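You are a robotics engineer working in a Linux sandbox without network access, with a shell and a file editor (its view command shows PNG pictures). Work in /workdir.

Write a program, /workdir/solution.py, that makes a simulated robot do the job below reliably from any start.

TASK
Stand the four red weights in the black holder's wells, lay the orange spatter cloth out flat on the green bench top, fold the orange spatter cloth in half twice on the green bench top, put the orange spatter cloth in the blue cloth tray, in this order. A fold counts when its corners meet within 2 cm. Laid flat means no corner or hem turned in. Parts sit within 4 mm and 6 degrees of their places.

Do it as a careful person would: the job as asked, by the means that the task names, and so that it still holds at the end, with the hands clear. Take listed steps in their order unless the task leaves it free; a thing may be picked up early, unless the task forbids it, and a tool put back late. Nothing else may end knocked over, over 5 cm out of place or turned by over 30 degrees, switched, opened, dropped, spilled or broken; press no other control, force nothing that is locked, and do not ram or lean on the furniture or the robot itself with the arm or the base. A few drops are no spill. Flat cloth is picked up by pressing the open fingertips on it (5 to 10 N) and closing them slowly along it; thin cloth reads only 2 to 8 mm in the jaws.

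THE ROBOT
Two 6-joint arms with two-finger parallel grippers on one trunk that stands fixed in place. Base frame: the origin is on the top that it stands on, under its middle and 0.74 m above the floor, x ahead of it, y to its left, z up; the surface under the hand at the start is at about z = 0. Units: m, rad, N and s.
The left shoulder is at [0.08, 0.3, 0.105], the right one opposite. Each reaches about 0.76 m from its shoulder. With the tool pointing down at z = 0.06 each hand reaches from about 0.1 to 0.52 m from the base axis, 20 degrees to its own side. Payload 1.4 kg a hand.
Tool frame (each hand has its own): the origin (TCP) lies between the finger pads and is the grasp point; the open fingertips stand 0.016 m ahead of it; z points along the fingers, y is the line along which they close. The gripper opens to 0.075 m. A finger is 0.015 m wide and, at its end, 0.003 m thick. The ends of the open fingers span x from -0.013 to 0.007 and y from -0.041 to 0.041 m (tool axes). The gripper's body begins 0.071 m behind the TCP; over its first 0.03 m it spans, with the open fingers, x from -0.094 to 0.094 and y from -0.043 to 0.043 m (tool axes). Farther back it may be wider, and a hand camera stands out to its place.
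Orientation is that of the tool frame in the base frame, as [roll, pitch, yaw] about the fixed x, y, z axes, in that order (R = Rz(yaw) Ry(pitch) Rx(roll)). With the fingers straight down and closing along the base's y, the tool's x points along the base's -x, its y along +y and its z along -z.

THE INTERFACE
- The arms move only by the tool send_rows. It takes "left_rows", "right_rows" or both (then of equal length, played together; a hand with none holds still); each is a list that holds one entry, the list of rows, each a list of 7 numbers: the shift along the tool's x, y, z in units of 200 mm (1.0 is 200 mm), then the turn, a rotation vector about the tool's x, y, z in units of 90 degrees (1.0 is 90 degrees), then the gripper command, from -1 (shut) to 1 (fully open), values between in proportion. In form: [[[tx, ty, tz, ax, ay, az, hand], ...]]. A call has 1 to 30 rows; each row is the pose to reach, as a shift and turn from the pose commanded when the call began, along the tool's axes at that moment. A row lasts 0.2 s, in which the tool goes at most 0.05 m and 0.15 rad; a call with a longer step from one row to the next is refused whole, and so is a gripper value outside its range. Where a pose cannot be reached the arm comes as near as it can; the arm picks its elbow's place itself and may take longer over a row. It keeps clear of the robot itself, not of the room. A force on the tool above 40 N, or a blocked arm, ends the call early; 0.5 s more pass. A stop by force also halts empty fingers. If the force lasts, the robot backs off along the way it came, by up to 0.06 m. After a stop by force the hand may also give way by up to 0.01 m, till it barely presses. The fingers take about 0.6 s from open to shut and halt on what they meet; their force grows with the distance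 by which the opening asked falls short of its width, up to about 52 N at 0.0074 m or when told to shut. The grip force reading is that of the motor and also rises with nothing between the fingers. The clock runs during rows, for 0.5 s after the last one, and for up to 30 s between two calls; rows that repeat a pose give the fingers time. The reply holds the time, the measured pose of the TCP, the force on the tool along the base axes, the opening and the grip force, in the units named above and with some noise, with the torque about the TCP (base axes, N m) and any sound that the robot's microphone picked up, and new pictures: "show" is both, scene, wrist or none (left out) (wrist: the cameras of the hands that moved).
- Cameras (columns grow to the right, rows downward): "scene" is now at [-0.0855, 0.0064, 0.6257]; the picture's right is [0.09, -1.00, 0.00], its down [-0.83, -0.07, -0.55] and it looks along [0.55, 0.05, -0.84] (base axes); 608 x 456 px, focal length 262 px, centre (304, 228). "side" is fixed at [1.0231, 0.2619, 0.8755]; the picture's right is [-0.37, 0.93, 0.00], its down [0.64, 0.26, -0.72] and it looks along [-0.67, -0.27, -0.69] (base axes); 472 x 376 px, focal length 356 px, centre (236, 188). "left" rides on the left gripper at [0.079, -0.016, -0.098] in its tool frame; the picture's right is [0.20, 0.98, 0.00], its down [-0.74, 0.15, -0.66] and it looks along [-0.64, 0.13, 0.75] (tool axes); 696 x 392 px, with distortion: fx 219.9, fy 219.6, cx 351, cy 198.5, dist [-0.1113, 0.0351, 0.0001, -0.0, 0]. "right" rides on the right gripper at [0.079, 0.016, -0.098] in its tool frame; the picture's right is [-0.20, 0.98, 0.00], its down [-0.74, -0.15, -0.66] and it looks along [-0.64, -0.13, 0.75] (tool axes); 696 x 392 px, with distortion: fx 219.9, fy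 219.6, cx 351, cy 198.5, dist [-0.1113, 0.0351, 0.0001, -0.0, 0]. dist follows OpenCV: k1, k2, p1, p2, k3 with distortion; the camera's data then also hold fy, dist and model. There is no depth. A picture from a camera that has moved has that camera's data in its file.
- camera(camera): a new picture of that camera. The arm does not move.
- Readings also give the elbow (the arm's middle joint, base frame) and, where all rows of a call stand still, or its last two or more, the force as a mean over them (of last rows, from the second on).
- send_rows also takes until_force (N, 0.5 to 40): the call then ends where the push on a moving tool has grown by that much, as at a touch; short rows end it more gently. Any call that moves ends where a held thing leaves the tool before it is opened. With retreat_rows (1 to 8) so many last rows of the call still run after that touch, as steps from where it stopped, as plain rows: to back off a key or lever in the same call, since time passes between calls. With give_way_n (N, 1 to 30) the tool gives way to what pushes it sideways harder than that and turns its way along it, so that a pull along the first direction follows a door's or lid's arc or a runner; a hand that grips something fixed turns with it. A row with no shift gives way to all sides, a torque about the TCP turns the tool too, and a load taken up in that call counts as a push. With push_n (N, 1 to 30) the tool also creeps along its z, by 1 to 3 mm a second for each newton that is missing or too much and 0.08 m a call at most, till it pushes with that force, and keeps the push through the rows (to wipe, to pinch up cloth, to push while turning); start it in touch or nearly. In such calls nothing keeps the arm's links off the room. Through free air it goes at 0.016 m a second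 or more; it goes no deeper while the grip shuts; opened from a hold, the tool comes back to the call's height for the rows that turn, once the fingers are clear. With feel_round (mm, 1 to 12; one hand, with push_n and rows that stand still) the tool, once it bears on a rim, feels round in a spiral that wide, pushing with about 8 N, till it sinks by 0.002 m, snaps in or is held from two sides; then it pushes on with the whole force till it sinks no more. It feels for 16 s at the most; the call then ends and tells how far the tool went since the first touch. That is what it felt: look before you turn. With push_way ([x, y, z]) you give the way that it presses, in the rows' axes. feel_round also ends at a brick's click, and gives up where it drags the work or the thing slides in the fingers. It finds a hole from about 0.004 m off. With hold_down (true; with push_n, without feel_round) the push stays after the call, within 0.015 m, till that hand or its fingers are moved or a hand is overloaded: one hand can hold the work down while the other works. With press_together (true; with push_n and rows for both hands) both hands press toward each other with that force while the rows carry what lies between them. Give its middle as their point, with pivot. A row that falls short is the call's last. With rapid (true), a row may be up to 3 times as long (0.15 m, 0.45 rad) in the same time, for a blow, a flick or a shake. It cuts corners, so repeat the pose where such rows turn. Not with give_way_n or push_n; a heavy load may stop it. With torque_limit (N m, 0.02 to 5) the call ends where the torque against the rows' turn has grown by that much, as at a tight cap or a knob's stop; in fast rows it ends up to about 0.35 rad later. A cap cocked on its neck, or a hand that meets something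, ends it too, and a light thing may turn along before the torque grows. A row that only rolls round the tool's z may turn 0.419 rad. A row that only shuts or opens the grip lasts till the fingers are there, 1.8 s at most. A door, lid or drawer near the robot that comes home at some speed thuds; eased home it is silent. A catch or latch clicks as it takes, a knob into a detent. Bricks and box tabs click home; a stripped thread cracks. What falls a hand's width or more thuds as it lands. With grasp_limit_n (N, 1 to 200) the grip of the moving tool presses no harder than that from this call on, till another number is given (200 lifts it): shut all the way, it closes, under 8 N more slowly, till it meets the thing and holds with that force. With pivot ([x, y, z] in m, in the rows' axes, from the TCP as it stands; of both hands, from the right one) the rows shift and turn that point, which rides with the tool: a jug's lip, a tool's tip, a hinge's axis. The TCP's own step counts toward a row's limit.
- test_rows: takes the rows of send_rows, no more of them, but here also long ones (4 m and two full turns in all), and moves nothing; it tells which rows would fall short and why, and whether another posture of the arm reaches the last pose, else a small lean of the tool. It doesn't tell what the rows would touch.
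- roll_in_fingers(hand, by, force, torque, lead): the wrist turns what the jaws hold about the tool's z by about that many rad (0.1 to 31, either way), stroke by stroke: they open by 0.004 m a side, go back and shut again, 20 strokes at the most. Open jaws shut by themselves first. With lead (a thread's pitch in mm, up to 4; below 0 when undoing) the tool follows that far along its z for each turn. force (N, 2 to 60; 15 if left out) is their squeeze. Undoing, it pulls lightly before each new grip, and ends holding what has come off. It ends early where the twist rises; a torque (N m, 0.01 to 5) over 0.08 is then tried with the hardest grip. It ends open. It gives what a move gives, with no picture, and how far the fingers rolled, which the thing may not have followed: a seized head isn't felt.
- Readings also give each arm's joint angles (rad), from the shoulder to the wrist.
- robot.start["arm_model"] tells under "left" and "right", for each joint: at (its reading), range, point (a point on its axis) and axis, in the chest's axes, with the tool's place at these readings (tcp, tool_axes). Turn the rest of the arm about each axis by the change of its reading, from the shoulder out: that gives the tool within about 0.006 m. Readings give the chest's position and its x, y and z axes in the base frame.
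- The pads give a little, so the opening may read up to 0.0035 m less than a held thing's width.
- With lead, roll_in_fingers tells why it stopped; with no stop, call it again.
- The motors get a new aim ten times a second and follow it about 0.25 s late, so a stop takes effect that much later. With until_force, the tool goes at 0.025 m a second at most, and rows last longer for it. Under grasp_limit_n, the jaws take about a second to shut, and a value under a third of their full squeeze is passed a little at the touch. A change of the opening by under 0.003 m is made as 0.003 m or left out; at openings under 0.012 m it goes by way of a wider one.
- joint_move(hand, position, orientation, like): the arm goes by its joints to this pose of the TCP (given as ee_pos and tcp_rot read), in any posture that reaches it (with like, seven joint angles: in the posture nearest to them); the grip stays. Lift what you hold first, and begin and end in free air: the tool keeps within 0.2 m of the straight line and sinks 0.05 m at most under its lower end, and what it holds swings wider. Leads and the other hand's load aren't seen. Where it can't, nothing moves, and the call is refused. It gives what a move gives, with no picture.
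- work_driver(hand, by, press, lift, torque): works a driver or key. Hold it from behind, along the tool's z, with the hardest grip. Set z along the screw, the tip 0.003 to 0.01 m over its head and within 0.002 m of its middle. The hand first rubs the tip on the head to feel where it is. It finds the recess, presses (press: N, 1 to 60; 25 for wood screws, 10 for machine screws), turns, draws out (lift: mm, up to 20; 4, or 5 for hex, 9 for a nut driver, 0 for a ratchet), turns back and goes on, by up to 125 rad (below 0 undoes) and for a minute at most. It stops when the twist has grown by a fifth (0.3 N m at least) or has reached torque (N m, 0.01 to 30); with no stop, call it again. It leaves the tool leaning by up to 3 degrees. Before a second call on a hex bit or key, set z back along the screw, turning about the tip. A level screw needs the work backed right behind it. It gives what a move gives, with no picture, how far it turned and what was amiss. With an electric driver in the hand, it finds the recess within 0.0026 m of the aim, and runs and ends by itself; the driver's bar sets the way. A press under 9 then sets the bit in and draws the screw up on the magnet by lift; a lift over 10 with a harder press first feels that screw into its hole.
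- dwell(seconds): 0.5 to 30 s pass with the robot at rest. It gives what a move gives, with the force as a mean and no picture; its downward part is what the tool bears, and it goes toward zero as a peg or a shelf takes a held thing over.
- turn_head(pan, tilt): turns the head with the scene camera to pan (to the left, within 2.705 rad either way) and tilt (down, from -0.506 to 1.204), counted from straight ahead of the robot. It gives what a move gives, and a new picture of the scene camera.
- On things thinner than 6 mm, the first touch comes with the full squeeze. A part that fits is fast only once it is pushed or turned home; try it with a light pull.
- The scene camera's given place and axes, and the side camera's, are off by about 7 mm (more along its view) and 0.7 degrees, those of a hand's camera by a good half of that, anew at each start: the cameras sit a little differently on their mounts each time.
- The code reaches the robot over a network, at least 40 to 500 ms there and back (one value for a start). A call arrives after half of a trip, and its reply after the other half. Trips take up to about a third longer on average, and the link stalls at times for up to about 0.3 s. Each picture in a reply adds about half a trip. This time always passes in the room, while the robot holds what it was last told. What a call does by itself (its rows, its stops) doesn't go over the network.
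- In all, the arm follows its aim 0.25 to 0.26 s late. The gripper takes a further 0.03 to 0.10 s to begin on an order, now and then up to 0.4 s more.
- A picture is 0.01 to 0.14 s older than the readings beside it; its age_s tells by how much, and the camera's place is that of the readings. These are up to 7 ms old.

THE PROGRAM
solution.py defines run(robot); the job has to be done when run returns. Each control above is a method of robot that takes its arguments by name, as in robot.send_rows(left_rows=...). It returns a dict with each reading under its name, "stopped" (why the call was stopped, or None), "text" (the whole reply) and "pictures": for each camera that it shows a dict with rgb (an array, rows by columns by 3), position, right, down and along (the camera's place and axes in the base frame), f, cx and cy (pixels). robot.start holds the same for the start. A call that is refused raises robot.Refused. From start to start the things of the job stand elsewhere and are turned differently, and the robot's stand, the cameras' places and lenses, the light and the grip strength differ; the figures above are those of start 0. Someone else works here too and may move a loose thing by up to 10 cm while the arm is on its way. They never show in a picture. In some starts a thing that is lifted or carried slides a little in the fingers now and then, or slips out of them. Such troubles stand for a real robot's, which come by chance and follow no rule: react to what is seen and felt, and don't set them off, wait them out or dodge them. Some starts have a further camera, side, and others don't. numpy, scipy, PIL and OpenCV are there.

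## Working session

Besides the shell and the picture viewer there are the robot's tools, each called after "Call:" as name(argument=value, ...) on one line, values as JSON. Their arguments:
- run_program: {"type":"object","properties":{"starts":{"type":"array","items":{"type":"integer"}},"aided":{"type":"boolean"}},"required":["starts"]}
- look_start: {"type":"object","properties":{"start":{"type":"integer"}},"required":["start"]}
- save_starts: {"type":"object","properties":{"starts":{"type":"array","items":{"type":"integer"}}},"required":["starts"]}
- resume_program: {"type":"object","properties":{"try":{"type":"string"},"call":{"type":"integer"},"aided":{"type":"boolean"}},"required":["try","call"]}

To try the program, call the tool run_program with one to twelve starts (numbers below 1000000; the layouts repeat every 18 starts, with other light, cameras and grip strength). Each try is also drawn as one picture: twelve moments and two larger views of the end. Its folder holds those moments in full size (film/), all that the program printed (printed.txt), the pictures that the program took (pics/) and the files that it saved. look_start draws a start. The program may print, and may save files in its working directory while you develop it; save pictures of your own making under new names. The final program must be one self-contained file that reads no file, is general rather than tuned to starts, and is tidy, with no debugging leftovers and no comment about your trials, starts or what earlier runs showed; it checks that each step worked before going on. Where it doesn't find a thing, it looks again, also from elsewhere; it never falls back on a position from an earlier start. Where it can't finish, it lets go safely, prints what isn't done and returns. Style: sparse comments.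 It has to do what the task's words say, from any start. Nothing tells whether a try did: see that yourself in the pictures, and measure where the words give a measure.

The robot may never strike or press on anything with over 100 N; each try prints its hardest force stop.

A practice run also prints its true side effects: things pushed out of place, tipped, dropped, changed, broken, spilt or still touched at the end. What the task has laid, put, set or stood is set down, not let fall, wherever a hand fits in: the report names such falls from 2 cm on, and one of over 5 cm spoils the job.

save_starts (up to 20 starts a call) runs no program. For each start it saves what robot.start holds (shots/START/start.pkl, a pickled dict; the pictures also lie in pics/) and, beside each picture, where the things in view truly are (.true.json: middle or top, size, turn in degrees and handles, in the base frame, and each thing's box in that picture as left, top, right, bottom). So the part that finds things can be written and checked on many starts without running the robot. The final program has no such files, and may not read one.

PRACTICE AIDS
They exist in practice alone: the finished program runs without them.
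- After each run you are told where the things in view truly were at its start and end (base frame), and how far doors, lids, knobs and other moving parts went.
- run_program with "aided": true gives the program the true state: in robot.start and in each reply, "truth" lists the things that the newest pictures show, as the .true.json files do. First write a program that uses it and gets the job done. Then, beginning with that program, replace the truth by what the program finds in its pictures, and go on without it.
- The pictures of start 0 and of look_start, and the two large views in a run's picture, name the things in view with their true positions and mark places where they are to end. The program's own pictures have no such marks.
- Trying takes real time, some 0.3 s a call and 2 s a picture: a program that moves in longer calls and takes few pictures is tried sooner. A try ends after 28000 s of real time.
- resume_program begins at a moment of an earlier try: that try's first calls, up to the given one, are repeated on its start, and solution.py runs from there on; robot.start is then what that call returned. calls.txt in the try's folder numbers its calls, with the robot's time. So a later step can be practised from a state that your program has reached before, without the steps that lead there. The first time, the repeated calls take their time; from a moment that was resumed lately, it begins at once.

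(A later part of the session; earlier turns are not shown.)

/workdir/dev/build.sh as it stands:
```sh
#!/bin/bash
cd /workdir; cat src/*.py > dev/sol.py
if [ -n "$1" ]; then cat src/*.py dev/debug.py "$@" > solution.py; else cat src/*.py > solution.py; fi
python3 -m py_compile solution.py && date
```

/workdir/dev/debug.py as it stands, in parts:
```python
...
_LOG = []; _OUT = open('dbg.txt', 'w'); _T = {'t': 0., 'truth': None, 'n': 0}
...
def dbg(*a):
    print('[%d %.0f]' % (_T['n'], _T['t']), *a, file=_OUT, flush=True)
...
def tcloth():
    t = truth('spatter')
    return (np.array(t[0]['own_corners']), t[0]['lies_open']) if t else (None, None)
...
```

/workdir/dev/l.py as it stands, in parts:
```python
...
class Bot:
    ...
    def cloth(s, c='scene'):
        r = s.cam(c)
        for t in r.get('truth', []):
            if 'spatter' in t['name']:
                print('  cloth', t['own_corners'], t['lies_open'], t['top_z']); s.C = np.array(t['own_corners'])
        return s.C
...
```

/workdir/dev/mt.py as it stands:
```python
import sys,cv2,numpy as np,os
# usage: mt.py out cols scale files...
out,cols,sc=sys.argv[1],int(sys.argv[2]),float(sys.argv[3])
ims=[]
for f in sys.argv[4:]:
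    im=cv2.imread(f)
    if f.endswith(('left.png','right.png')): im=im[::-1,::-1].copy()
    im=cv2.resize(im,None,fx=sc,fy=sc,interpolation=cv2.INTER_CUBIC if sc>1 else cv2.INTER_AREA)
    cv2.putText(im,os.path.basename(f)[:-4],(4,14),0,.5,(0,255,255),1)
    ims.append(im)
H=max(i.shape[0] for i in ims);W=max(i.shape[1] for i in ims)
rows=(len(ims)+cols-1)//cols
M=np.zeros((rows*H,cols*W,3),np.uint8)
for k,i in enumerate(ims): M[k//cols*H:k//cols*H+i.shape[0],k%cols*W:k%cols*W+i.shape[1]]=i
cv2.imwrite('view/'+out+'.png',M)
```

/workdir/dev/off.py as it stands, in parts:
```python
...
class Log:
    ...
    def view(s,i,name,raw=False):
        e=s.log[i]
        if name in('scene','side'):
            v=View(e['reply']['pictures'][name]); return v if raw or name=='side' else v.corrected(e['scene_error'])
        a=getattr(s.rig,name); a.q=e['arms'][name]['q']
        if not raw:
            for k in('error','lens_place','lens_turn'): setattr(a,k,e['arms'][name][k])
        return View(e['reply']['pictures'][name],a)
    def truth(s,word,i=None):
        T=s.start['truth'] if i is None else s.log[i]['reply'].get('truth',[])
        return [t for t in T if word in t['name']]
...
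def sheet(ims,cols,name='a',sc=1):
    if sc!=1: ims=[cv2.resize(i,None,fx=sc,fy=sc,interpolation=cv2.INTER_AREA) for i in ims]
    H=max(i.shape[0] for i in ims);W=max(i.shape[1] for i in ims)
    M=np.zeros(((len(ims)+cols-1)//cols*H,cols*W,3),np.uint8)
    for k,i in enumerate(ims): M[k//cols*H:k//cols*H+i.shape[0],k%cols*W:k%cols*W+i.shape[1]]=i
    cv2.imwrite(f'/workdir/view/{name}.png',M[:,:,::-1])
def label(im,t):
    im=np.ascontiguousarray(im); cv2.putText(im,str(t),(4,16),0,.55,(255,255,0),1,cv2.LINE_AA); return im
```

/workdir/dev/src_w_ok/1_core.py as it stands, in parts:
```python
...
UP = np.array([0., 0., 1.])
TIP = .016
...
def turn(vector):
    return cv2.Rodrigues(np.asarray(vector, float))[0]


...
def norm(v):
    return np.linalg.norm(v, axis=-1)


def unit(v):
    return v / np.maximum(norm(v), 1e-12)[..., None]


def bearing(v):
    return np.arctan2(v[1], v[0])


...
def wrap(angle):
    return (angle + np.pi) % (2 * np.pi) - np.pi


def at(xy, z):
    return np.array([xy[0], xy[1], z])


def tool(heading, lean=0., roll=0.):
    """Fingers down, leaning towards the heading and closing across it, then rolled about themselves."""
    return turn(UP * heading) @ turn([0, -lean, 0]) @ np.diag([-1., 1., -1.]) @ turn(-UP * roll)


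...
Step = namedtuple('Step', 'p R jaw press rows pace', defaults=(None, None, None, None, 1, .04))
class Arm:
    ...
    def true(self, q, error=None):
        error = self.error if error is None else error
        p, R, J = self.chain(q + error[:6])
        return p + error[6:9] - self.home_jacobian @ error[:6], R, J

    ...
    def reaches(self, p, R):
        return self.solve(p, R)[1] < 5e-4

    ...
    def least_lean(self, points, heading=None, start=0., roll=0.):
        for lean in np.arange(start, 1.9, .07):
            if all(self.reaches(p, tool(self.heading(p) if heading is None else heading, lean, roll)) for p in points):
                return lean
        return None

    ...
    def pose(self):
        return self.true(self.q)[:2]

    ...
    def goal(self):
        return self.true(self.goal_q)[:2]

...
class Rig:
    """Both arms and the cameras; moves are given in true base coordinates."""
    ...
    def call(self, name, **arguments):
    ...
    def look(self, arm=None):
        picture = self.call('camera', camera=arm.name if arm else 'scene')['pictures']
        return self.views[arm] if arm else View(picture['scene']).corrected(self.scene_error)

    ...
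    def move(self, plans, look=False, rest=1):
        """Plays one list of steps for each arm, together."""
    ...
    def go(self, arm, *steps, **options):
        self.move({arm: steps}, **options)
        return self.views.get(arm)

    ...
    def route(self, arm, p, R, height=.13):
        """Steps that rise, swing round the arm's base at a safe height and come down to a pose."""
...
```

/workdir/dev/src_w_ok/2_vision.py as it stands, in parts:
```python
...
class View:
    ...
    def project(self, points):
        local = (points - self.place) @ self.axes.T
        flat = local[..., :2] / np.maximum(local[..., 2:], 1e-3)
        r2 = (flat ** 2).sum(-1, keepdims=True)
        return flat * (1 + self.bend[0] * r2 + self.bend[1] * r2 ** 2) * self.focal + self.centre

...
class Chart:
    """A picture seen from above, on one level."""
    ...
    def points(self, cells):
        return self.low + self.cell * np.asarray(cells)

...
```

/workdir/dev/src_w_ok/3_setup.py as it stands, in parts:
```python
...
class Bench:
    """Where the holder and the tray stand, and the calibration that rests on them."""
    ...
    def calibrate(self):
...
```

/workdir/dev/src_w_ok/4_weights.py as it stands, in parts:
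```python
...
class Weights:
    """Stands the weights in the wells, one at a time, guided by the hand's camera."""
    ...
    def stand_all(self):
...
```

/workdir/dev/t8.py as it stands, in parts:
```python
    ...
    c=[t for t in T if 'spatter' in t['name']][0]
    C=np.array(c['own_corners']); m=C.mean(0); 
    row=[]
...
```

View /workdir/view/a.png

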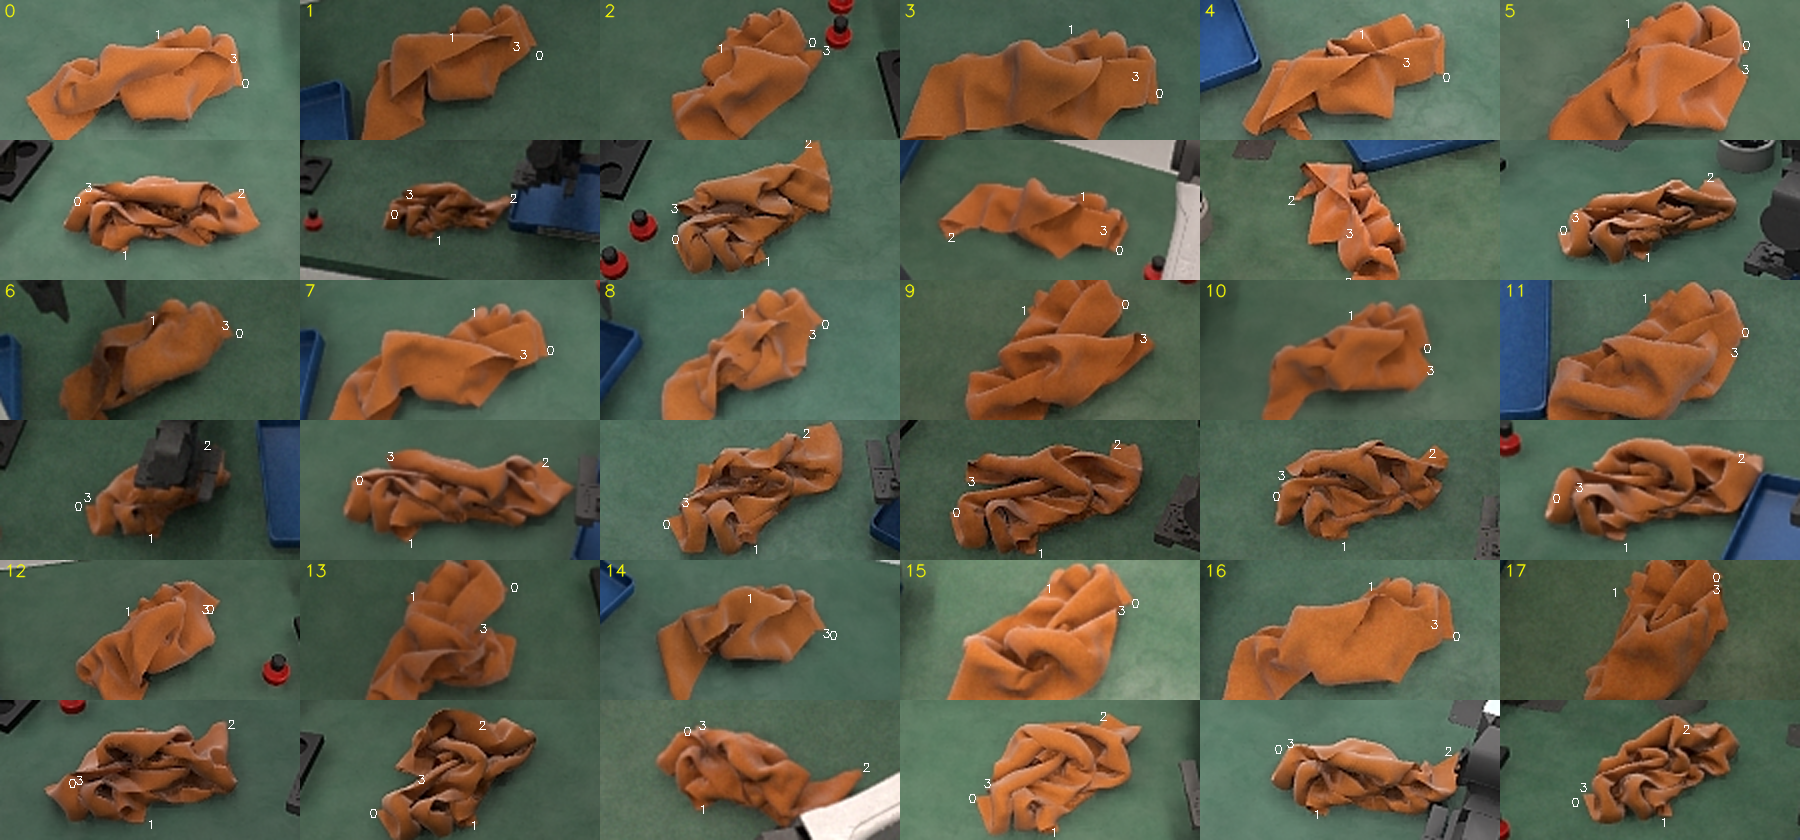

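```bash
cd /workdir && d=runs/004_start0/pics; python3 dev/mt.py a 3 0.85 $d/013_left.png $d/015_left.png $d/018_scene.png $d/019_side.png $d/021_scene.png $d/022_side.png $d/023_left.png $d/025_right.png $d/026_scene.png
```

```text
(no output)
```

View /workdir/view/a.png

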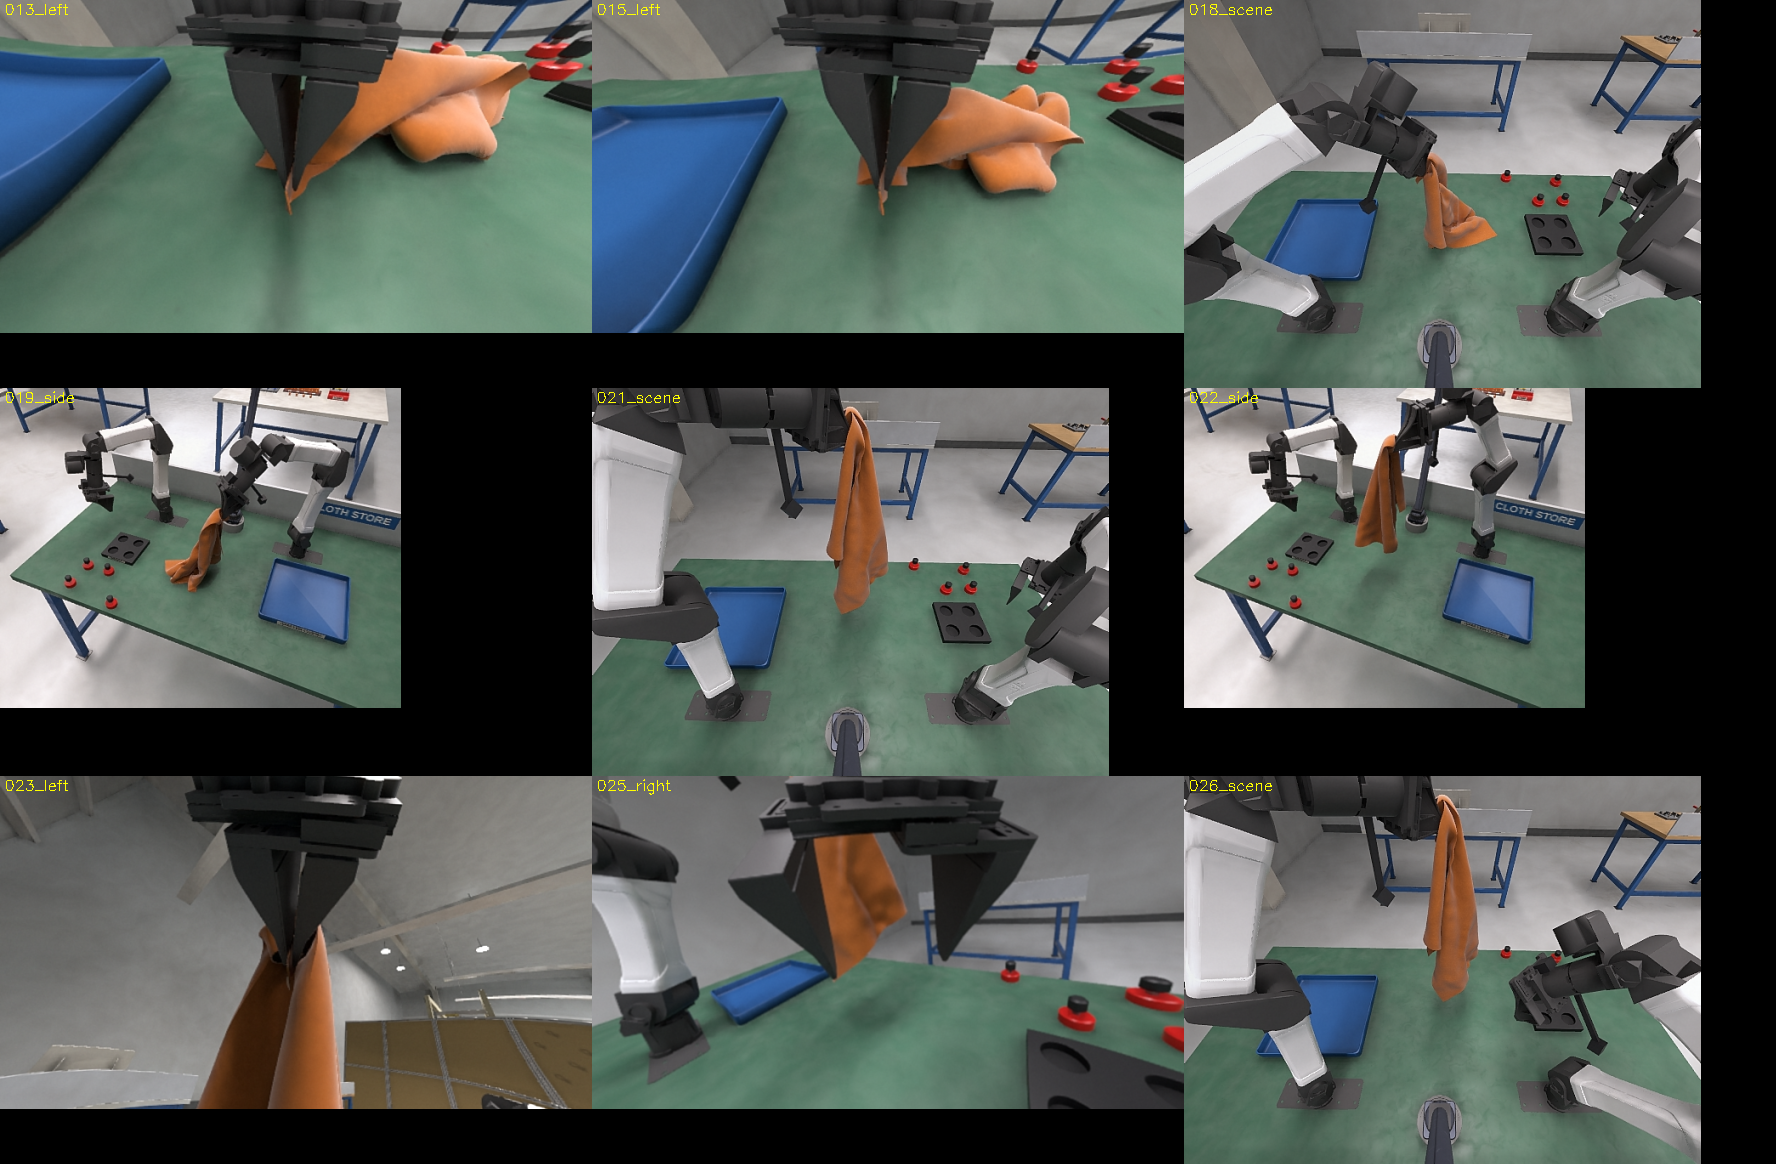

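```bash
cd /workdir/dev && cat > t9.py <<'E'
from off import *
import json
for s in range(18):
    T=json.load(open(glob.glob(f'../shots/{s}/pics/*scene.true.json')[0])); T=T if isinstance(T,list) else T.get('things',T)
    b=[t for t in T if 'bench' in t['name']][0]['top']; t=[t for t in T if 'blue' in t['name']][0]
    yaw=np.radians((t['yaw']+45)%90-45); C=np.array(t['centre'][:2])+np.array([[1,-1],[-1,-1]])*.14@turn(UP*yaw)[:2,:2].T
    print(s,'far %.3f'%(b[0]+.36),'holder x<%.2f y<%.2f'%(b[0]+.147,b[1]-.288),'tray',np.round(C,2).tolist(),'gap %.2f mid %.2f'%(C[:,1].min()-b[1]+.288,(C[:,1].min()+b[1]-.288)/2))
L=Log('../runs/008_start7'); a=L.rig.right; a.error*=0
print(np.round(a.low,2),np.round(a.high,2))
for z in (.016,.1,.2,.3,.36,.42,.48):
    out=[]
    for r in (.1,.14,.18,.22,.3,.4,.5,.56,.62,.66):
        ok=[l for l in range(-60,121,5) if a.reaches(at(a.base+[r,0],z),tool(0,np.radians(l)))]
        out.append('%.2f:%s'%(r,(f'{ok[0]}..{ok[-1]}' if ok else '-')))
    print(z,*out)
E
python3 t9.py
```

```text
0 far 0.595 holder x<0.38 y<-0.29 tray [[0.43, 0.23], [0.15, 0.22]] gap 0.51 mid -0.03
1 far 0.595 holder x<0.38 y<-0.24 tray [[0.41, 0.22], [0.13, 0.21]] gap 0.45 mid -0.01
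2 far 0.595 holder x<0.38 y<-0.24 tray [[0.44, 0.37], [0.16, 0.35]] gap 0.59 mid 0.06
3 far 0.545 holder x<0.33 y<-0.29 tray [[0.49, 0.29], [0.21, 0.23]] gap 0.52 mid -0.03
4 far 0.595 holder x<0.38 y<-0.29 tray [[0.52, 0.31], [0.27, 0.18]] gap 0.46 mid -0.06
5 far 0.595 holder x<0.38 y<-0.34 tray [[0.42, 0.18], [0.16, 0.27]] gap 0.52 mid -0.08
6 far 0.595 holder x<0.38 y<-0.04 tray [[0.45, 0.46], [0.18, 0.38]] gap 0.42 mid 0.17
7 far 0.595 holder x<0.38 y<-0.24 tray [[0.44, 0.24], [0.16, 0.27]] gap 0.48 mid 0.00
8 far 0.595 holder x<0.38 y<-0.24 tray [[0.43, 0.24], [0.19, 0.38]] gap 0.48 mid 0.00
9 far 0.595 holder x<0.38 y<-0.24 tray [[0.49, 0.3], [0.21, 0.3]] gap 0.54 mid 0.03
10 far 0.595 holder x<0.38 y<-0.24 tray [[0.4, 0.32], [0.13, 0.38]] gap 0.56 mid 0.04
11 far 0.545 holder x<0.33 y<-0.29 tray [[0.5, 0.14], [0.22, 0.12]] gap 0.41 mid -0.08
12 far 0.595 holder x<0.38 y<-0.24 tray [[0.52, 0.33], [0.27, 0.21]] gap 0.45 mid -0.01
13 far 0.595 holder x<0.38 y<-0.24 tray [[0.47, 0.41], [0.21, 0.32]] gap 0.56 mid 0.04
14 far 0.595 holder x<0.38 y<-0.34 tray [[0.4, 0.15], [0.15, 0.26]] gap 0.49 mid -0.09
15 far 0.595 holder x<0.38 y<-0.24 tray [[0.46, 0.29], [0.19, 0.36]] gap 0.53 mid 0.03
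16 far 0.595 holder x<0.38 y<-0.24 tray [[0.46, 0.32], [0.18, 0.31]] gap 0.55 mid 0.04
17 far 0.595 holder x<0.38 y<-0.24 tray [[0.45, 0.19], [0.2, 0.32]] gap 0.43 mid -0.02
[-2.58 -1.54  0.25 -1.54  0.03 -2.06] [3.02 2.06 3.05 1.54 3.11 2.06]
0.016 0.10:-60..35 0.14:-55..45 0.18:-45..45 0.22:-35..50 0.30:-25..60 0.40:-10..80 0.50:10..85 0.56:25..90 0.62:35..100 0.66:45..105
0.1 0.10:-20..50 0.14:-20..55 0.18:-20..60 0.22:-15..75 0.30:-10..75 0.40:5..90 0.50:20..95 0.56:30..100 0.62:45..105 0.66:55..110
0.2 0.10:30..65 0.14:20..70 0.18:15..75 0.22:15..85 0.30:15..100 0.40:20..105 0.50:30..105 0.56:45..110 0.62:55..115 0.66:65..120
0.3 0.10:55..85 0.14:45..90 0.18:40..95 0.22:35..110 0.30:35..120 0.40:35..120 0.50:50..120 0.56:60..120 0.62:70..120 0.66:75..120
0.36 0.10:65..95 0.14:55..100 0.18:50..110 0.22:50..120 0.30:45..120 0.40:50..120 0.50:60..120 0.56:70..120 0.62:80..120 0.66:85..120
0.42 0.10:75..110 0.14:65..120 0.18:65..120 0.22:60..120 0.30:55..120 0.40:60..120 0.50:70..120 0.56:80..120 0.62:90..120 0.66:100..120
0.48 0.10:80..120 0.14:75..120 0.18:75..120 0.22:70..120 0.30:70..120 0.40:75..120 0.50:85..120 0.56:90..120 0.62:105..120 0.66:115..120
```

```bash
cd /workdir && cat > src/5_hands.py <<'E'


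# ---------------------------------------------------------------- handling cloth

class Hands:
    """Pinching, carrying and letting go of cloth. A grip's facing is 1 if the cloth lies ahead of the hand, else -1."""

    def __init__(self, rig):
        self.rig = rig
        self.facing = {}

    @staticmethod
    def stance(arm, point, inward, facings=(1, -1), slack=.6):
        """Cost, axes and facing of a hand with both fingertips on the bench, closing across the inward direction."""
        options = []
        for facing in facings:
            for off in np.arange(-slack, slack + .01, .15):
                heading = bearing(inward * facing) + off
                outward = np.cos(heading - arm.heading(point))
                for lean in np.arange(0, .9, .1) * np.sign(outward):
                    options.append((abs(off) + .6 * abs(lean) + .1 * (1 - outward), heading, lean, facing))
        for cost, heading, lean, facing in sorted(options):
            R = tool(heading, lean)
            if abs(wrap(heading - arm.heading(point))) < 2 and all(
                    arm.reaches(at(point, .002) - back * R[:, 2], R) for back in (TIP, .05)):
                return cost, R, facing
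        return np.inf, None, 0

    @staticmethod
    def touching(point, R, back=0.):
        """The TCP's place when the middle of the fingers' ends is at a point of the bench."""
        lift = .008 * abs(R[2, 0])
        return at(point, lift) - R @ [-.003, 0., TIP + back]

    def airborne(self, arm, p, body):
        """A step that holds the cloth at p, with its body leaving the fingers towards a bearing."""
        roll = wrap(body + (self.facing[arm] < 0) * np.pi - arm.heading(p))
        for limit in (1.75, 1.5, 1.2):
            clipped = np.clip(roll, -limit, limit)
            lean = arm.least_lean([p], roll=clipped, start=max(0., 3 * p[2] - .35))
            if lean is not None:
                return Step(p, tool(arm.heading(p), lean, clipped), press=0.)
        return Step(p, tool(arm.heading(p), 1.4, clipped), press=0.)

    def pinch(self, grips, jaw=.045, press=7.):
        """grips: a point and the tool's axes for each arm, which hovers there already."""
        self.rig.move({arm: [Step(self.touching(point, R, .015), R, jaw), Step(self.touching(point, R), pace=.008),
                             Step(press=press, rows=2), Step(rows=1), Step(jaw=0., rows=10), Step(rows=2)]
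                       for arm, (point, R) in grips.items()}, rest=0)
        self.rig.move({arm: [Step(press=0.), Step(self.touching(point, R, .03), pace=.015)]
                       for arm, (point, R) in grips.items()}, rest=0)
        return [arm for arm in grips if arm.width > .0008]

    def carry(self, paths, pace=.035, rest=1):
        """paths: for each arm, places and the bearings of the cloth's body there."""
        self.rig.move({arm: [self.airborne(arm, p, body)._replace(pace=pace) for p, body in path]
                       for arm, path in paths.items()}, rest=rest)
E
cat > dev/cl.py <<'E'
def snap(rig, tag, cams=('scene',)):
    for c in cams:
        try: rig.call('camera', camera=c)
        except Exception as e: pass
        _LOG[-1]['tag'] = tag
    C, o = tcloth(); dbg('SNAP', tag, None if C is None else np.round(C, 3).tolist(), o, 'w', rig.left.width, rig.right.width)
    return C
def lane(b):
    C = b.tray[:2] + np.array([[1, -1], [-1, -1]]) * .14 @ turn(UP * b.tray[2])[:2, :2].T
    return (C[:, 1].min() + b.holder[1] + .072) / 2
def grab(h, arm, tip, inward, depth=.025, facings=(1, -1), **k):
    rig = h.rig; point = tip + depth * inward
    cost, R, facing = h.stance(arm, point, inward, facings); dbg('stance', arm.name, point, cost, facing)
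    h.facing[arm] = facing
    rig.go(arm, *rig.route(arm, h.touching(point, R, .05), R), Step(jaw=.045), look=True)
    _LOG[-1]['tag'] = 'hover'
    got = h.pinch({arm: (point, R)}, **k); dbg('pinched', arm.name, arm.width)
    rig.look(arm); _LOG[-1]['tag'] = 'pinched'
    return got
def line(a, b, n=5):
    return [a + (b - a) * s for s in np.arange(1, n + 1) / n]
def body_of(h, arm):
    R = arm.goal[1]; return bearing(-R[:, 0] * h.facing[arm])
def blend(h, arm, goal, body, n=5):
    b0 = body_of(h, arm); off = (h.facing[arm] < 0) * np.pi
    p = arm.goal[0]; r0 = wrap(b0 + off - arm.heading(p)); r1 = wrap(body + off - arm.heading(goal))
    return [(q, arm.heading(q) + r0 + (r1 - r0) * s - off) for q, s in zip(line(p, goal, n), np.arange(1, n + 1) / n)]
def tips_dir(view, c):
    ch = Chart(view, 0., .002, c - .05, c + .05); m = ch['orange'] > .5
    P = ch.points(np.argwhere(m)[:, ::-1]); P = P[norm(P - c) < .045]
    return unit(P.mean(0) - c)
def stretch(h, mid, z, span, x=.4):
    rig = h.rig; L, R = rig.arms
    paths = {a: blend(h, a, np.array([x, mid + a.side * span / 2, z]), -a.side * np.pi / 2, 6) for a in rig.arms}
    h.carry(paths)
    while span < .56:
        span += .03
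        h.carry({a: [(np.array([x, mid + a.side * span / 2, z]), -a.side * np.pi / 2)] for a in rig.arms}, pace=.012)
        got = norm(L.pose[0] - R.pose[0]); dbg('span', span, got, L.force, R.force, L.width, R.width)
        if span - got > .018: break
    return got
E
cat > dev/e_c1.py <<'E'
@guarded
def run(robot):
    rig = Rig(robot); b = Bench(rig); b.calibrate(); Weights(rig, b).stand_all()
    h = Hands(rig); A, B = rig.arms; mid = lane(b); far = truth('bench')[0]['top'][0] + .36
    C = snap(rig, 'start')
    grab(h, A, C[2, :2], tips_dir(rig.look(), C[2, :2]))
    top = np.array([.36, mid - .08, .5])
    up = at(A.goal[0][:2] * .7 + top[:2] * .3, .22)
    h.carry({A: blend(h, A, up, -np.pi / 2 if h.facing[A] > 0 else np.pi, 3)}, rest=0)
    h.carry({A: blend(h, A, top, -2.3 if h.facing[A] > 0 else np.pi - .8)}, rest=4)
    snap(rig, 'hang', ('side', 'scene'))
    h.carry({A: blend(h, A, np.array([.4, mid + .34, .17]), -np.pi / 2, 7)}, pace=.03)
    C = snap(rig, 'kite', ('side', 'scene'))
    grab(h, B, C[0, :2], tips_dir(rig.look(), C[0, :2]))
    span = stretch(h, mid, .32, .39)
    snap(rig, 'stretched', ('side', 'scene'))
    def both(x, z): return {a: blend(h, a, np.array([x, mid + a.side * span / 2, z]), -a.side * np.pi / 2, 4) for a in rig.arms}
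    h.carry(both(far, .3)); h.carry(both(.22, .06), pace=.025)
    snap(rig, 'triangle', ('side', 'scene'))
E
cat >> dev/off.py <<'E'
def tagged(dirs,crop=None,cams=None,tags=None,sc=1,name='a',cols=None):
    rows=[]
    for d in dirs:
        L=Log(d); row=[]
        for i,e in enumerate(L.log):
            if 'tag' not in e or (tags and not any(e['tag'].startswith(t) for t in tags)): continue
            for cam in e['reply'].get('pictures',{}):
                if cams and cam not in cams: continue
                v=L.view(i,cam); im=v.rgb.copy()
                T=[t for t in e['reply'].get('truth',[]) if 'spatter' in t['name']]
                im=np.clip(im*(120/max(np.median(im[...,1]),60)),0,255).astype(np.uint8)
                P=v.project(np.array(T[0]['own_corners'])) if T else []
                if cam in('left','right'): im=im[::-1,::-1].copy(); P=np.array(im.shape[1::-1])-1-P if len(P) else P; box=(180,90,520,392)
                elif cam=='scene': box=(134,60,474,362)
                else:
                    u=v.project(np.array([.36,0,.15])).astype(int); x=np.clip(u[0]-135,0,im.shape[1]-270); y=np.clip(u[1]-120,0,im.shape[0]-240); box=(x,y,x+270,y+240)
                k=340*sc/(box[2]-box[0]); im=cv2.resize(im[box[1]:box[3],box[0]:box[2]],None,fx=k,fy=k,interpolation=cv2.INTER_CUBIC if k>=1 else cv2.INTER_AREA)
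                for j,p in enumerate(P):
                    if np.abs(p).max()<3000:
                        q=((p-box[:2]+.5)*k).astype(int); cv2.circle(im,tuple(q),1,(255,255,255),-1); cv2.putText(im,str(j),tuple(q+[3,-3]),0,.4,(255,255,255),1)
                row.append(label(im,d.split('start')[-1]+' '+e['tag']))
        rows.append(row)
    n=cols or max(map(len,rows))
    sheet([im for r in rows for im in r+[np.zeros((2,2,3),np.uint8)]*(-len(r)%n)],n,name)
E
bash dev/build.sh dev/cl.py dev/e_c1.py
```

```text
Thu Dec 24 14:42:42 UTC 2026
```

Call:
run_program(starts=[0,9,12,16], aided=true)

```text
start 0: the program ran to its end; ended at 247 s after 93 calls; force stops 0; side effects: spatter cloth is still touched; picture: runs/009_start0/film.png
truly, at the start (base frame, m): red cloth weight middle [0.548, -0.45, 0.023], turned 55.0 degrees; red cloth weight middle [0.45, -0.443, 0.023], turned -7.0 degrees; red cloth weight middle [0.445, -0.352, 0.023], turned 62.0 degrees; red cloth weight middle [0.568, -0.256, 0.023], turned -40.0 degrees; orange spatter cloth middle [0.322, -0.056, 0.022], its own corners [[0.328, -0.189, 0.001], [0.403, -0.066, 0.002], [0.209, 0.06, 0.001], [0.334, -0.161, 0.05]], 19% lying open; green bench top top [0.235, 0.0, 0.0], turned 90.0 degrees; cloth tray top [0.287, 0.364, 0.004], turned 91.0 degrees; blue cloth tray middle [0.287, 0.364, 0.015], turned 91.0 degrees
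truly, at the end (base frame, m): red cloth weight middle [0.346, -0.397, 0.028], turned 45.0 degrees; red cloth weight middle [0.271, -0.396, 0.028], turned -11.0 degrees; red cloth weight middle [0.272, -0.323, 0.028], turned 64.0 degrees; red cloth weight middle [0.347, -0.324, 0.028], turned -54.0 degrees; orange spatter cloth middle [0.273, -0.072, 0.018], its own corners [[0.221, -0.311, 0.04], [0.391, -0.103, 0.001], [0.223, 0.241, 0.049], [0.482, -0.059, 0.009]], 46% lying open; green bench top top [0.235, 0.0, 0.0], turned 90.0 degrees; cloth tray top [0.287, 0.364, 0.004], turned 91.0 degrees; blue cloth tray middle [0.287, 0.364, 0.015], turned 91.0 degrees

start 9: the program ran to its end; ended at 241 s after 84 calls; force stops 0; side effects: spatter cloth is still touched; picture: runs/009_start9/film.png
truly, at the start (base frame, m): red cloth weight middle [0.427, -0.332, 0.023], turned 91.0 degrees; red cloth weight middle [0.528, -0.212, 0.023], turned 21.0 degrees; red cloth weight middle [0.44, -0.185, 0.023], turned 156.0 degrees; red cloth weight middle [0.398, -0.455, 0.023], turned 24.0 degrees; orange spatter cloth middle [0.334, 0.025, 0.019], its own corners [[0.405, -0.088, 0.001], [0.427, 0.054, 0.001], [0.183, 0.065, 0.001], [0.342, -0.1, 0.001]], 21% lying open; green bench top top [0.235, 0.05, 0.0], turned 90.0 degrees; cloth tray top [0.351, 0.439, 0.004], turned 90.0 degrees; blue cloth tray middle [0.351, 0.439, 0.015], turned 90.0 degrees
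truly, at the end (base frame, m): red cloth weight middle [0.272, -0.346, 0.028], turned 84.0 degrees; red cloth weight middle [0.346, -0.274, 0.028], turned 16.0 degrees; red cloth weight middle [0.346, -0.346, 0.028], turned 132.0 degrees; red cloth weight middle [0.271, -0.274, 0.028], turned 55.0 degrees; orange spatter cloth middle [0.266, -0.041, 0.02], its own corners [[0.381, -0.16, 0.003], [0.352, -0.104, 0.016], [0.226, 0.248, 0.069], [0.46, 0.026, 0.001]], 41% lying open; green bench top top [0.235, 0.05, 0.0], turned 90.0 degrees; cloth tray top [0.351, 0.439, 0.004], turned 90.0 degrees; blue cloth tray middle [0.351, 0.439, 0.015], turned 90.0 degrees

start 12: the program ran to its end; ended at 258 s after 87 calls; force stops 0; side effects: spatter cloth is still touched; picture: runs/009_start12/film.png
truly, at the start (base frame, m): red cloth weight middle [0.287, -0.183, 0.023], turned -47.0 degrees; red cloth weight middle [0.46, -0.298, 0.023], turned -112.0 degrees; red cloth weight middle [0.432, -0.422, 0.023], turned 33.0 degrees; red cloth weight middle [0.525, -0.345, 0.023], turned 94.0 degrees; orange spatter cloth middle [0.381, -0.002, 0.025], its own corners [[0.43, -0.107, 0.001], [0.451, 0.032, 0.002], [0.224, 0.051, 0.004], [0.426, -0.097, 0.007]], 18% lying open; green bench top top [0.235, 0.05, 0.0], turned 90.0 degrees; cloth tray top [0.334, 0.397, 0.004], turned 115.0 degrees; blue cloth tray middle [0.334, 0.397, 0.015], turned 115.0 degrees
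truly, at the end (base frame, m): red cloth weight middle [0.272, -0.273, 0.028], turned -67.0 degrees; red cloth weight middle [0.272, -0.347, 0.028], turned -124.0 degrees; red cloth weight middle [0.346, -0.273, 0.028], turned 57.0 degrees; red cloth weight middle [0.346, -0.347, 0.028], turned 91.0 degrees; orange spatter cloth middle [0.381, -0.003, 0.024], its own corners [[0.43, -0.107, 0.001], [0.451, 0.032, 0.002], [0.224, 0.041, 0.005], [0.425, -0.097, 0.006]], 18% lying open; green bench top top [0.235, 0.05, 0.0], turned 90.0 degrees; cloth tray top [0.334, 0.397, 0.004], turned 115.0 degrees; blue cloth tray middle [0.334, 0.397, 0.015], turned 115.0 degrees
n grips.items()}, rest=0)
                   ^^^^^^^^^^^^^^^^^^^^^^^^^^^^^^^^^^^^^^^^^^^^^^
  File "solution.py", line 231, in move
    self.play(tracks, look, rest)
    ~~~~~~~~~^^^^^^^^^^^^^^^^^^^^
  File "solution.py", line 264, in play
    raise Stopped(reply['stopped'])
<run_path>.Stopped: stopped in row 11 (left hand): the held thing left the tool; the commanded pose is now the measured one

start 16: the program ran to its end; ended at 211 s after 86 calls; force stops 0; side effects: spatter cloth is still touched; picture: runs/009_start16/film.png
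truly, at the start (base frame, m): red cloth weight middle [0.436, -0.221, 0.023], turned 67.0 degrees; red cloth weight middle [0.447, -0.362, 0.023], turned 47.0 degrees; red cloth weight middle [0.516, -0.195, 0.023], turned -90.0 degrees; red cloth weight middle [0.505, -0.441, 0.023], turned 49.0 degrees; orange spatter cloth middle [0.265, 0.1, 0.022], its own corners [[0.245, -0.031, 0.001], [0.344, 0.072, 0.002], [0.155, 0.233, 0.001], [0.251, -0.006, 0.033]], 19% lying open; green bench top top [0.235, 0.05, 0.0], turned 90.0 degrees; cloth tray top [0.318, 0.458, 0.004], turned 92.0 degrees; blue cloth tray middle [0.318, 0.458, 0.015], turned 92.0 degrees
truly, at the end (base frame, m): red cloth weight middle [0.274, -0.273, 0.028], turned 63.0 degrees; red cloth weight middle [0.272, -0.347, 0.028], turned 44.0 degrees; red cloth weight middle [0.346, -0.273, 0.028], turned -96.0 degrees; red cloth weight middle [0.346, -0.348, 0.028], turned 47.0 degrees; orange spatter cloth middle [0.27, 0.0, 0.018], its own corners [[0.291, -0.264, 0.024], [0.47, 0.024, 0.001], [0.222, 0.312, 0.051], [0.397, -0.007, 0.002]], 44% lying open; green bench top top [0.235, 0.05, 0.0], turned 90.0 degrees; cloth tray top [0.318, 0.458, 0.004], turned 92.0 degrees; blue cloth tray middle [0.318, 0.458, 0.015], turned 92.0 degrees
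```

```bash
cd /workdir; for s in 0 9 12 16; do echo "== $s"; grep -v "^ \|TEXT" runs/009_start$s/dbg.txt | cut -c1-190 | sed 's/  */ /g; s/0\./\./g'; done; cd dev; python3 -c "
from off import *
tagged(['../runs/009_start%d'%s for s in (0,9,16)],cams=('scene','left','right'),tags=('hover','pinched','hang','kite','stretched','triangle'),sc=1.15,cols=4)"
```

```text
== 0
[63 175] SNAP start [[.328, -.189, .001], [.403, -.066, .002], [.209, .06, .001], [.334, -.161, .05]] .19 w .075 .0449
[64 175] stance left [.2339 .0577] .03454058017183016 1
[67 192] pinched left .0018
[72 201] SNAP hang [[.352, -.19, .001], [.372, -.109, .106], [.361, -.127, .479], [.315, -.14, .102]] .09 w .0021 .0449
[75 207] SNAP kite [[.353, -.17, .001], [.376, .077, .001], [.4, .314, .16], [.352, .034, .002]] .4 w .0018 .0449
[76 207] stance right [ .3583 -.1456] .036199558545499624 1
[79 224] pinched right .0028
[82 229] span .42000000000000004 .4153477339886177 [ 2.1 -2.6 3.3] [2. 1.8 4. ] .0018 .0028
[83 231] span .45000000000000007 .44363995796126243 [ 2.4 -2.6 5.3] [1.5 2. 2.7] .0018 .0028
[84 232] span .4800000000000001 .4746836630572512 [ 2.4 -2.4 2.9] [3.3 2.2 4.5] .0018 .0028
[85 234] span .5100000000000001 .5040491546085223 [ 1.9 -2. 4.8] [2.4 2.5 3.5] .0018 .0028
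[86 235] span .5400000000000001 .5314516656342202 [ 2.9 -4. 4.2] [2.4 2.5 4.1] .0018 .0028
[87 236] span .5700000000000002 .5502648586490674 [ 2.2 -4.6 3.6] [2.3 3.5 3.6] .0018 .0028
[89 236] SNAP stretched [[.405, -.315, .3], [.401, -.096, .103], [.4, .245, .311], [.421, -.063, .041]] .12 w .0018 .0028
[93 245] SNAP triangle [[.221, -.311, .04], [.391, -.103, .001], [.223, .241, .049], [.482, -.059, .009]] .46 w .0018 .0028
[93 245] real 483
== 9
[56 158] SNAP start [[.405, -.088, .001], [.427, .054, .001], [.183, .065, .001], [.342, -.1, .001]] .21 w .075 .0445
[57 158] stance left [.1979 .0851] .06464794830933228 -1
[61 183] pinched left .0023
[66 193] SNAP hang [[.413, -.021, .001], [.36, -.036, .098], [.349, -.058, .502], [.291, -.075, .106]] .07 w .0023 .0445
[69 200] SNAP kite [[.414, .019, .001], [.337, .07, .007], [.399, .381, .174], [.433, .143, .001]] .25 w .0023 .0445
[70 200] stance right [.3987 .0387] .08757224090136953 1
[74 223] pinched right .0025
[77 229] span .42000000000000004 .40913876700765006 [ 3.5 -2.7 3.1] [2.3 3.5 4.5] .0023 .0025
[78 230] span .45000000000000007 .42430912225148365 [ 1.4 -4.6 -1.4] [3.3 5.7 3.3] .0023 .0025
[80 230] SNAP stretched [[.424, -.155, .119], [.424, -.122, .159], [.389, .252, .324], [.397, -.001, .034]] .11 w .0023 .0025
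[84 239] SNAP triangle [[.381, -.16, .003], [.352, -.104, .016], [.226, .248, .069], [.46, .026, .001]] .41 w .0025 .0023
[84 239] real 496
== 12
[84 244] SNAP start [[.43, -.107, .001], [.451, .032, .002], [.224, .051, .004], [.426, -.097, .007]] .18 w .0751 .0452
[85 244] stance left [.2489 .0527] .04478343425237977 1
[87 257] STOPPED stopped in row 11 (left hand): the held thing left the tool; the commanded pose is now the measured one
[87 257] Traceback (most recent call last):
<run_path>.Stopped: stopped in row 11 (left hand): the held thing left the tool; the commanded pose is now the measured one

[87 257] real 360
== 16
[56 139] SNAP start [[.245, -.031, .001], [.344, .072, .002], [.155, .233, .001], [.251, -.006, .033]] .19 w .0749 .0451
[57 139] stance left [.1799 .2355] .0171579447392471 1
[60 156] pinched left .0018
[65 164] SNAP hang [[.299, -.081, .001], [.314, -.05, .11], [.365, -.061, .487], [.36, -.043, .135]] .1 w .0018 .0451
[68 169] SNAP kite [[.294, -.075, .001], [.368, .097, .015], [.401, .384, .158], [.371, .104, .007]] .38 w .0018 .0451
[69 169] stance right [ .3073 -.0538] .0025349661270629544 1
[72 192] pinched right .0024
[75 197] span .42000000000000004 .41685696318479876 [ 1.9 -1.4 2.3] [2.8 2.6 3.7] .0018 .0024
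[76 198] span .45000000000000007 .44491397408279393 [ 2.7 -1.7 3.6] [3.2 2.9 4. ] .0018 .0024
[77 199] span .4800000000000001 .47323548362875084 [ 2.7 -2.2 3.9] [2.5 2.8 3.9] .0018 .0024
[78 201] span .5100000000000001 .5037865147337878 [ 3.2 -2.2 3.8] [3.4 2.6 3. ] .0018 .0024
[79 202] span .5400000000000001 .5313785861195094 [ 2.2 -2.8 3.2] [3.3 3.6 3.8] .0018 .0024
[80 203] span .5700000000000002 .5511210537299766 [ 2.6 -4.3 3.3] [2.6 5.4 4.6] .0018 .0024
[82 203] SNAP stretched [[.431, -.283, .25], [.403, .006, .052], [.407, .315, .312], [.4, -.014, .097]] .11 w .0018 .0024
[86 211] SNAP triangle [[.291, -.264, .024], [.47, .024, .001], [.222, .312, .051], [.397, -.007, .002]] .44 w .0018 .0024
[86 211] real 450
```

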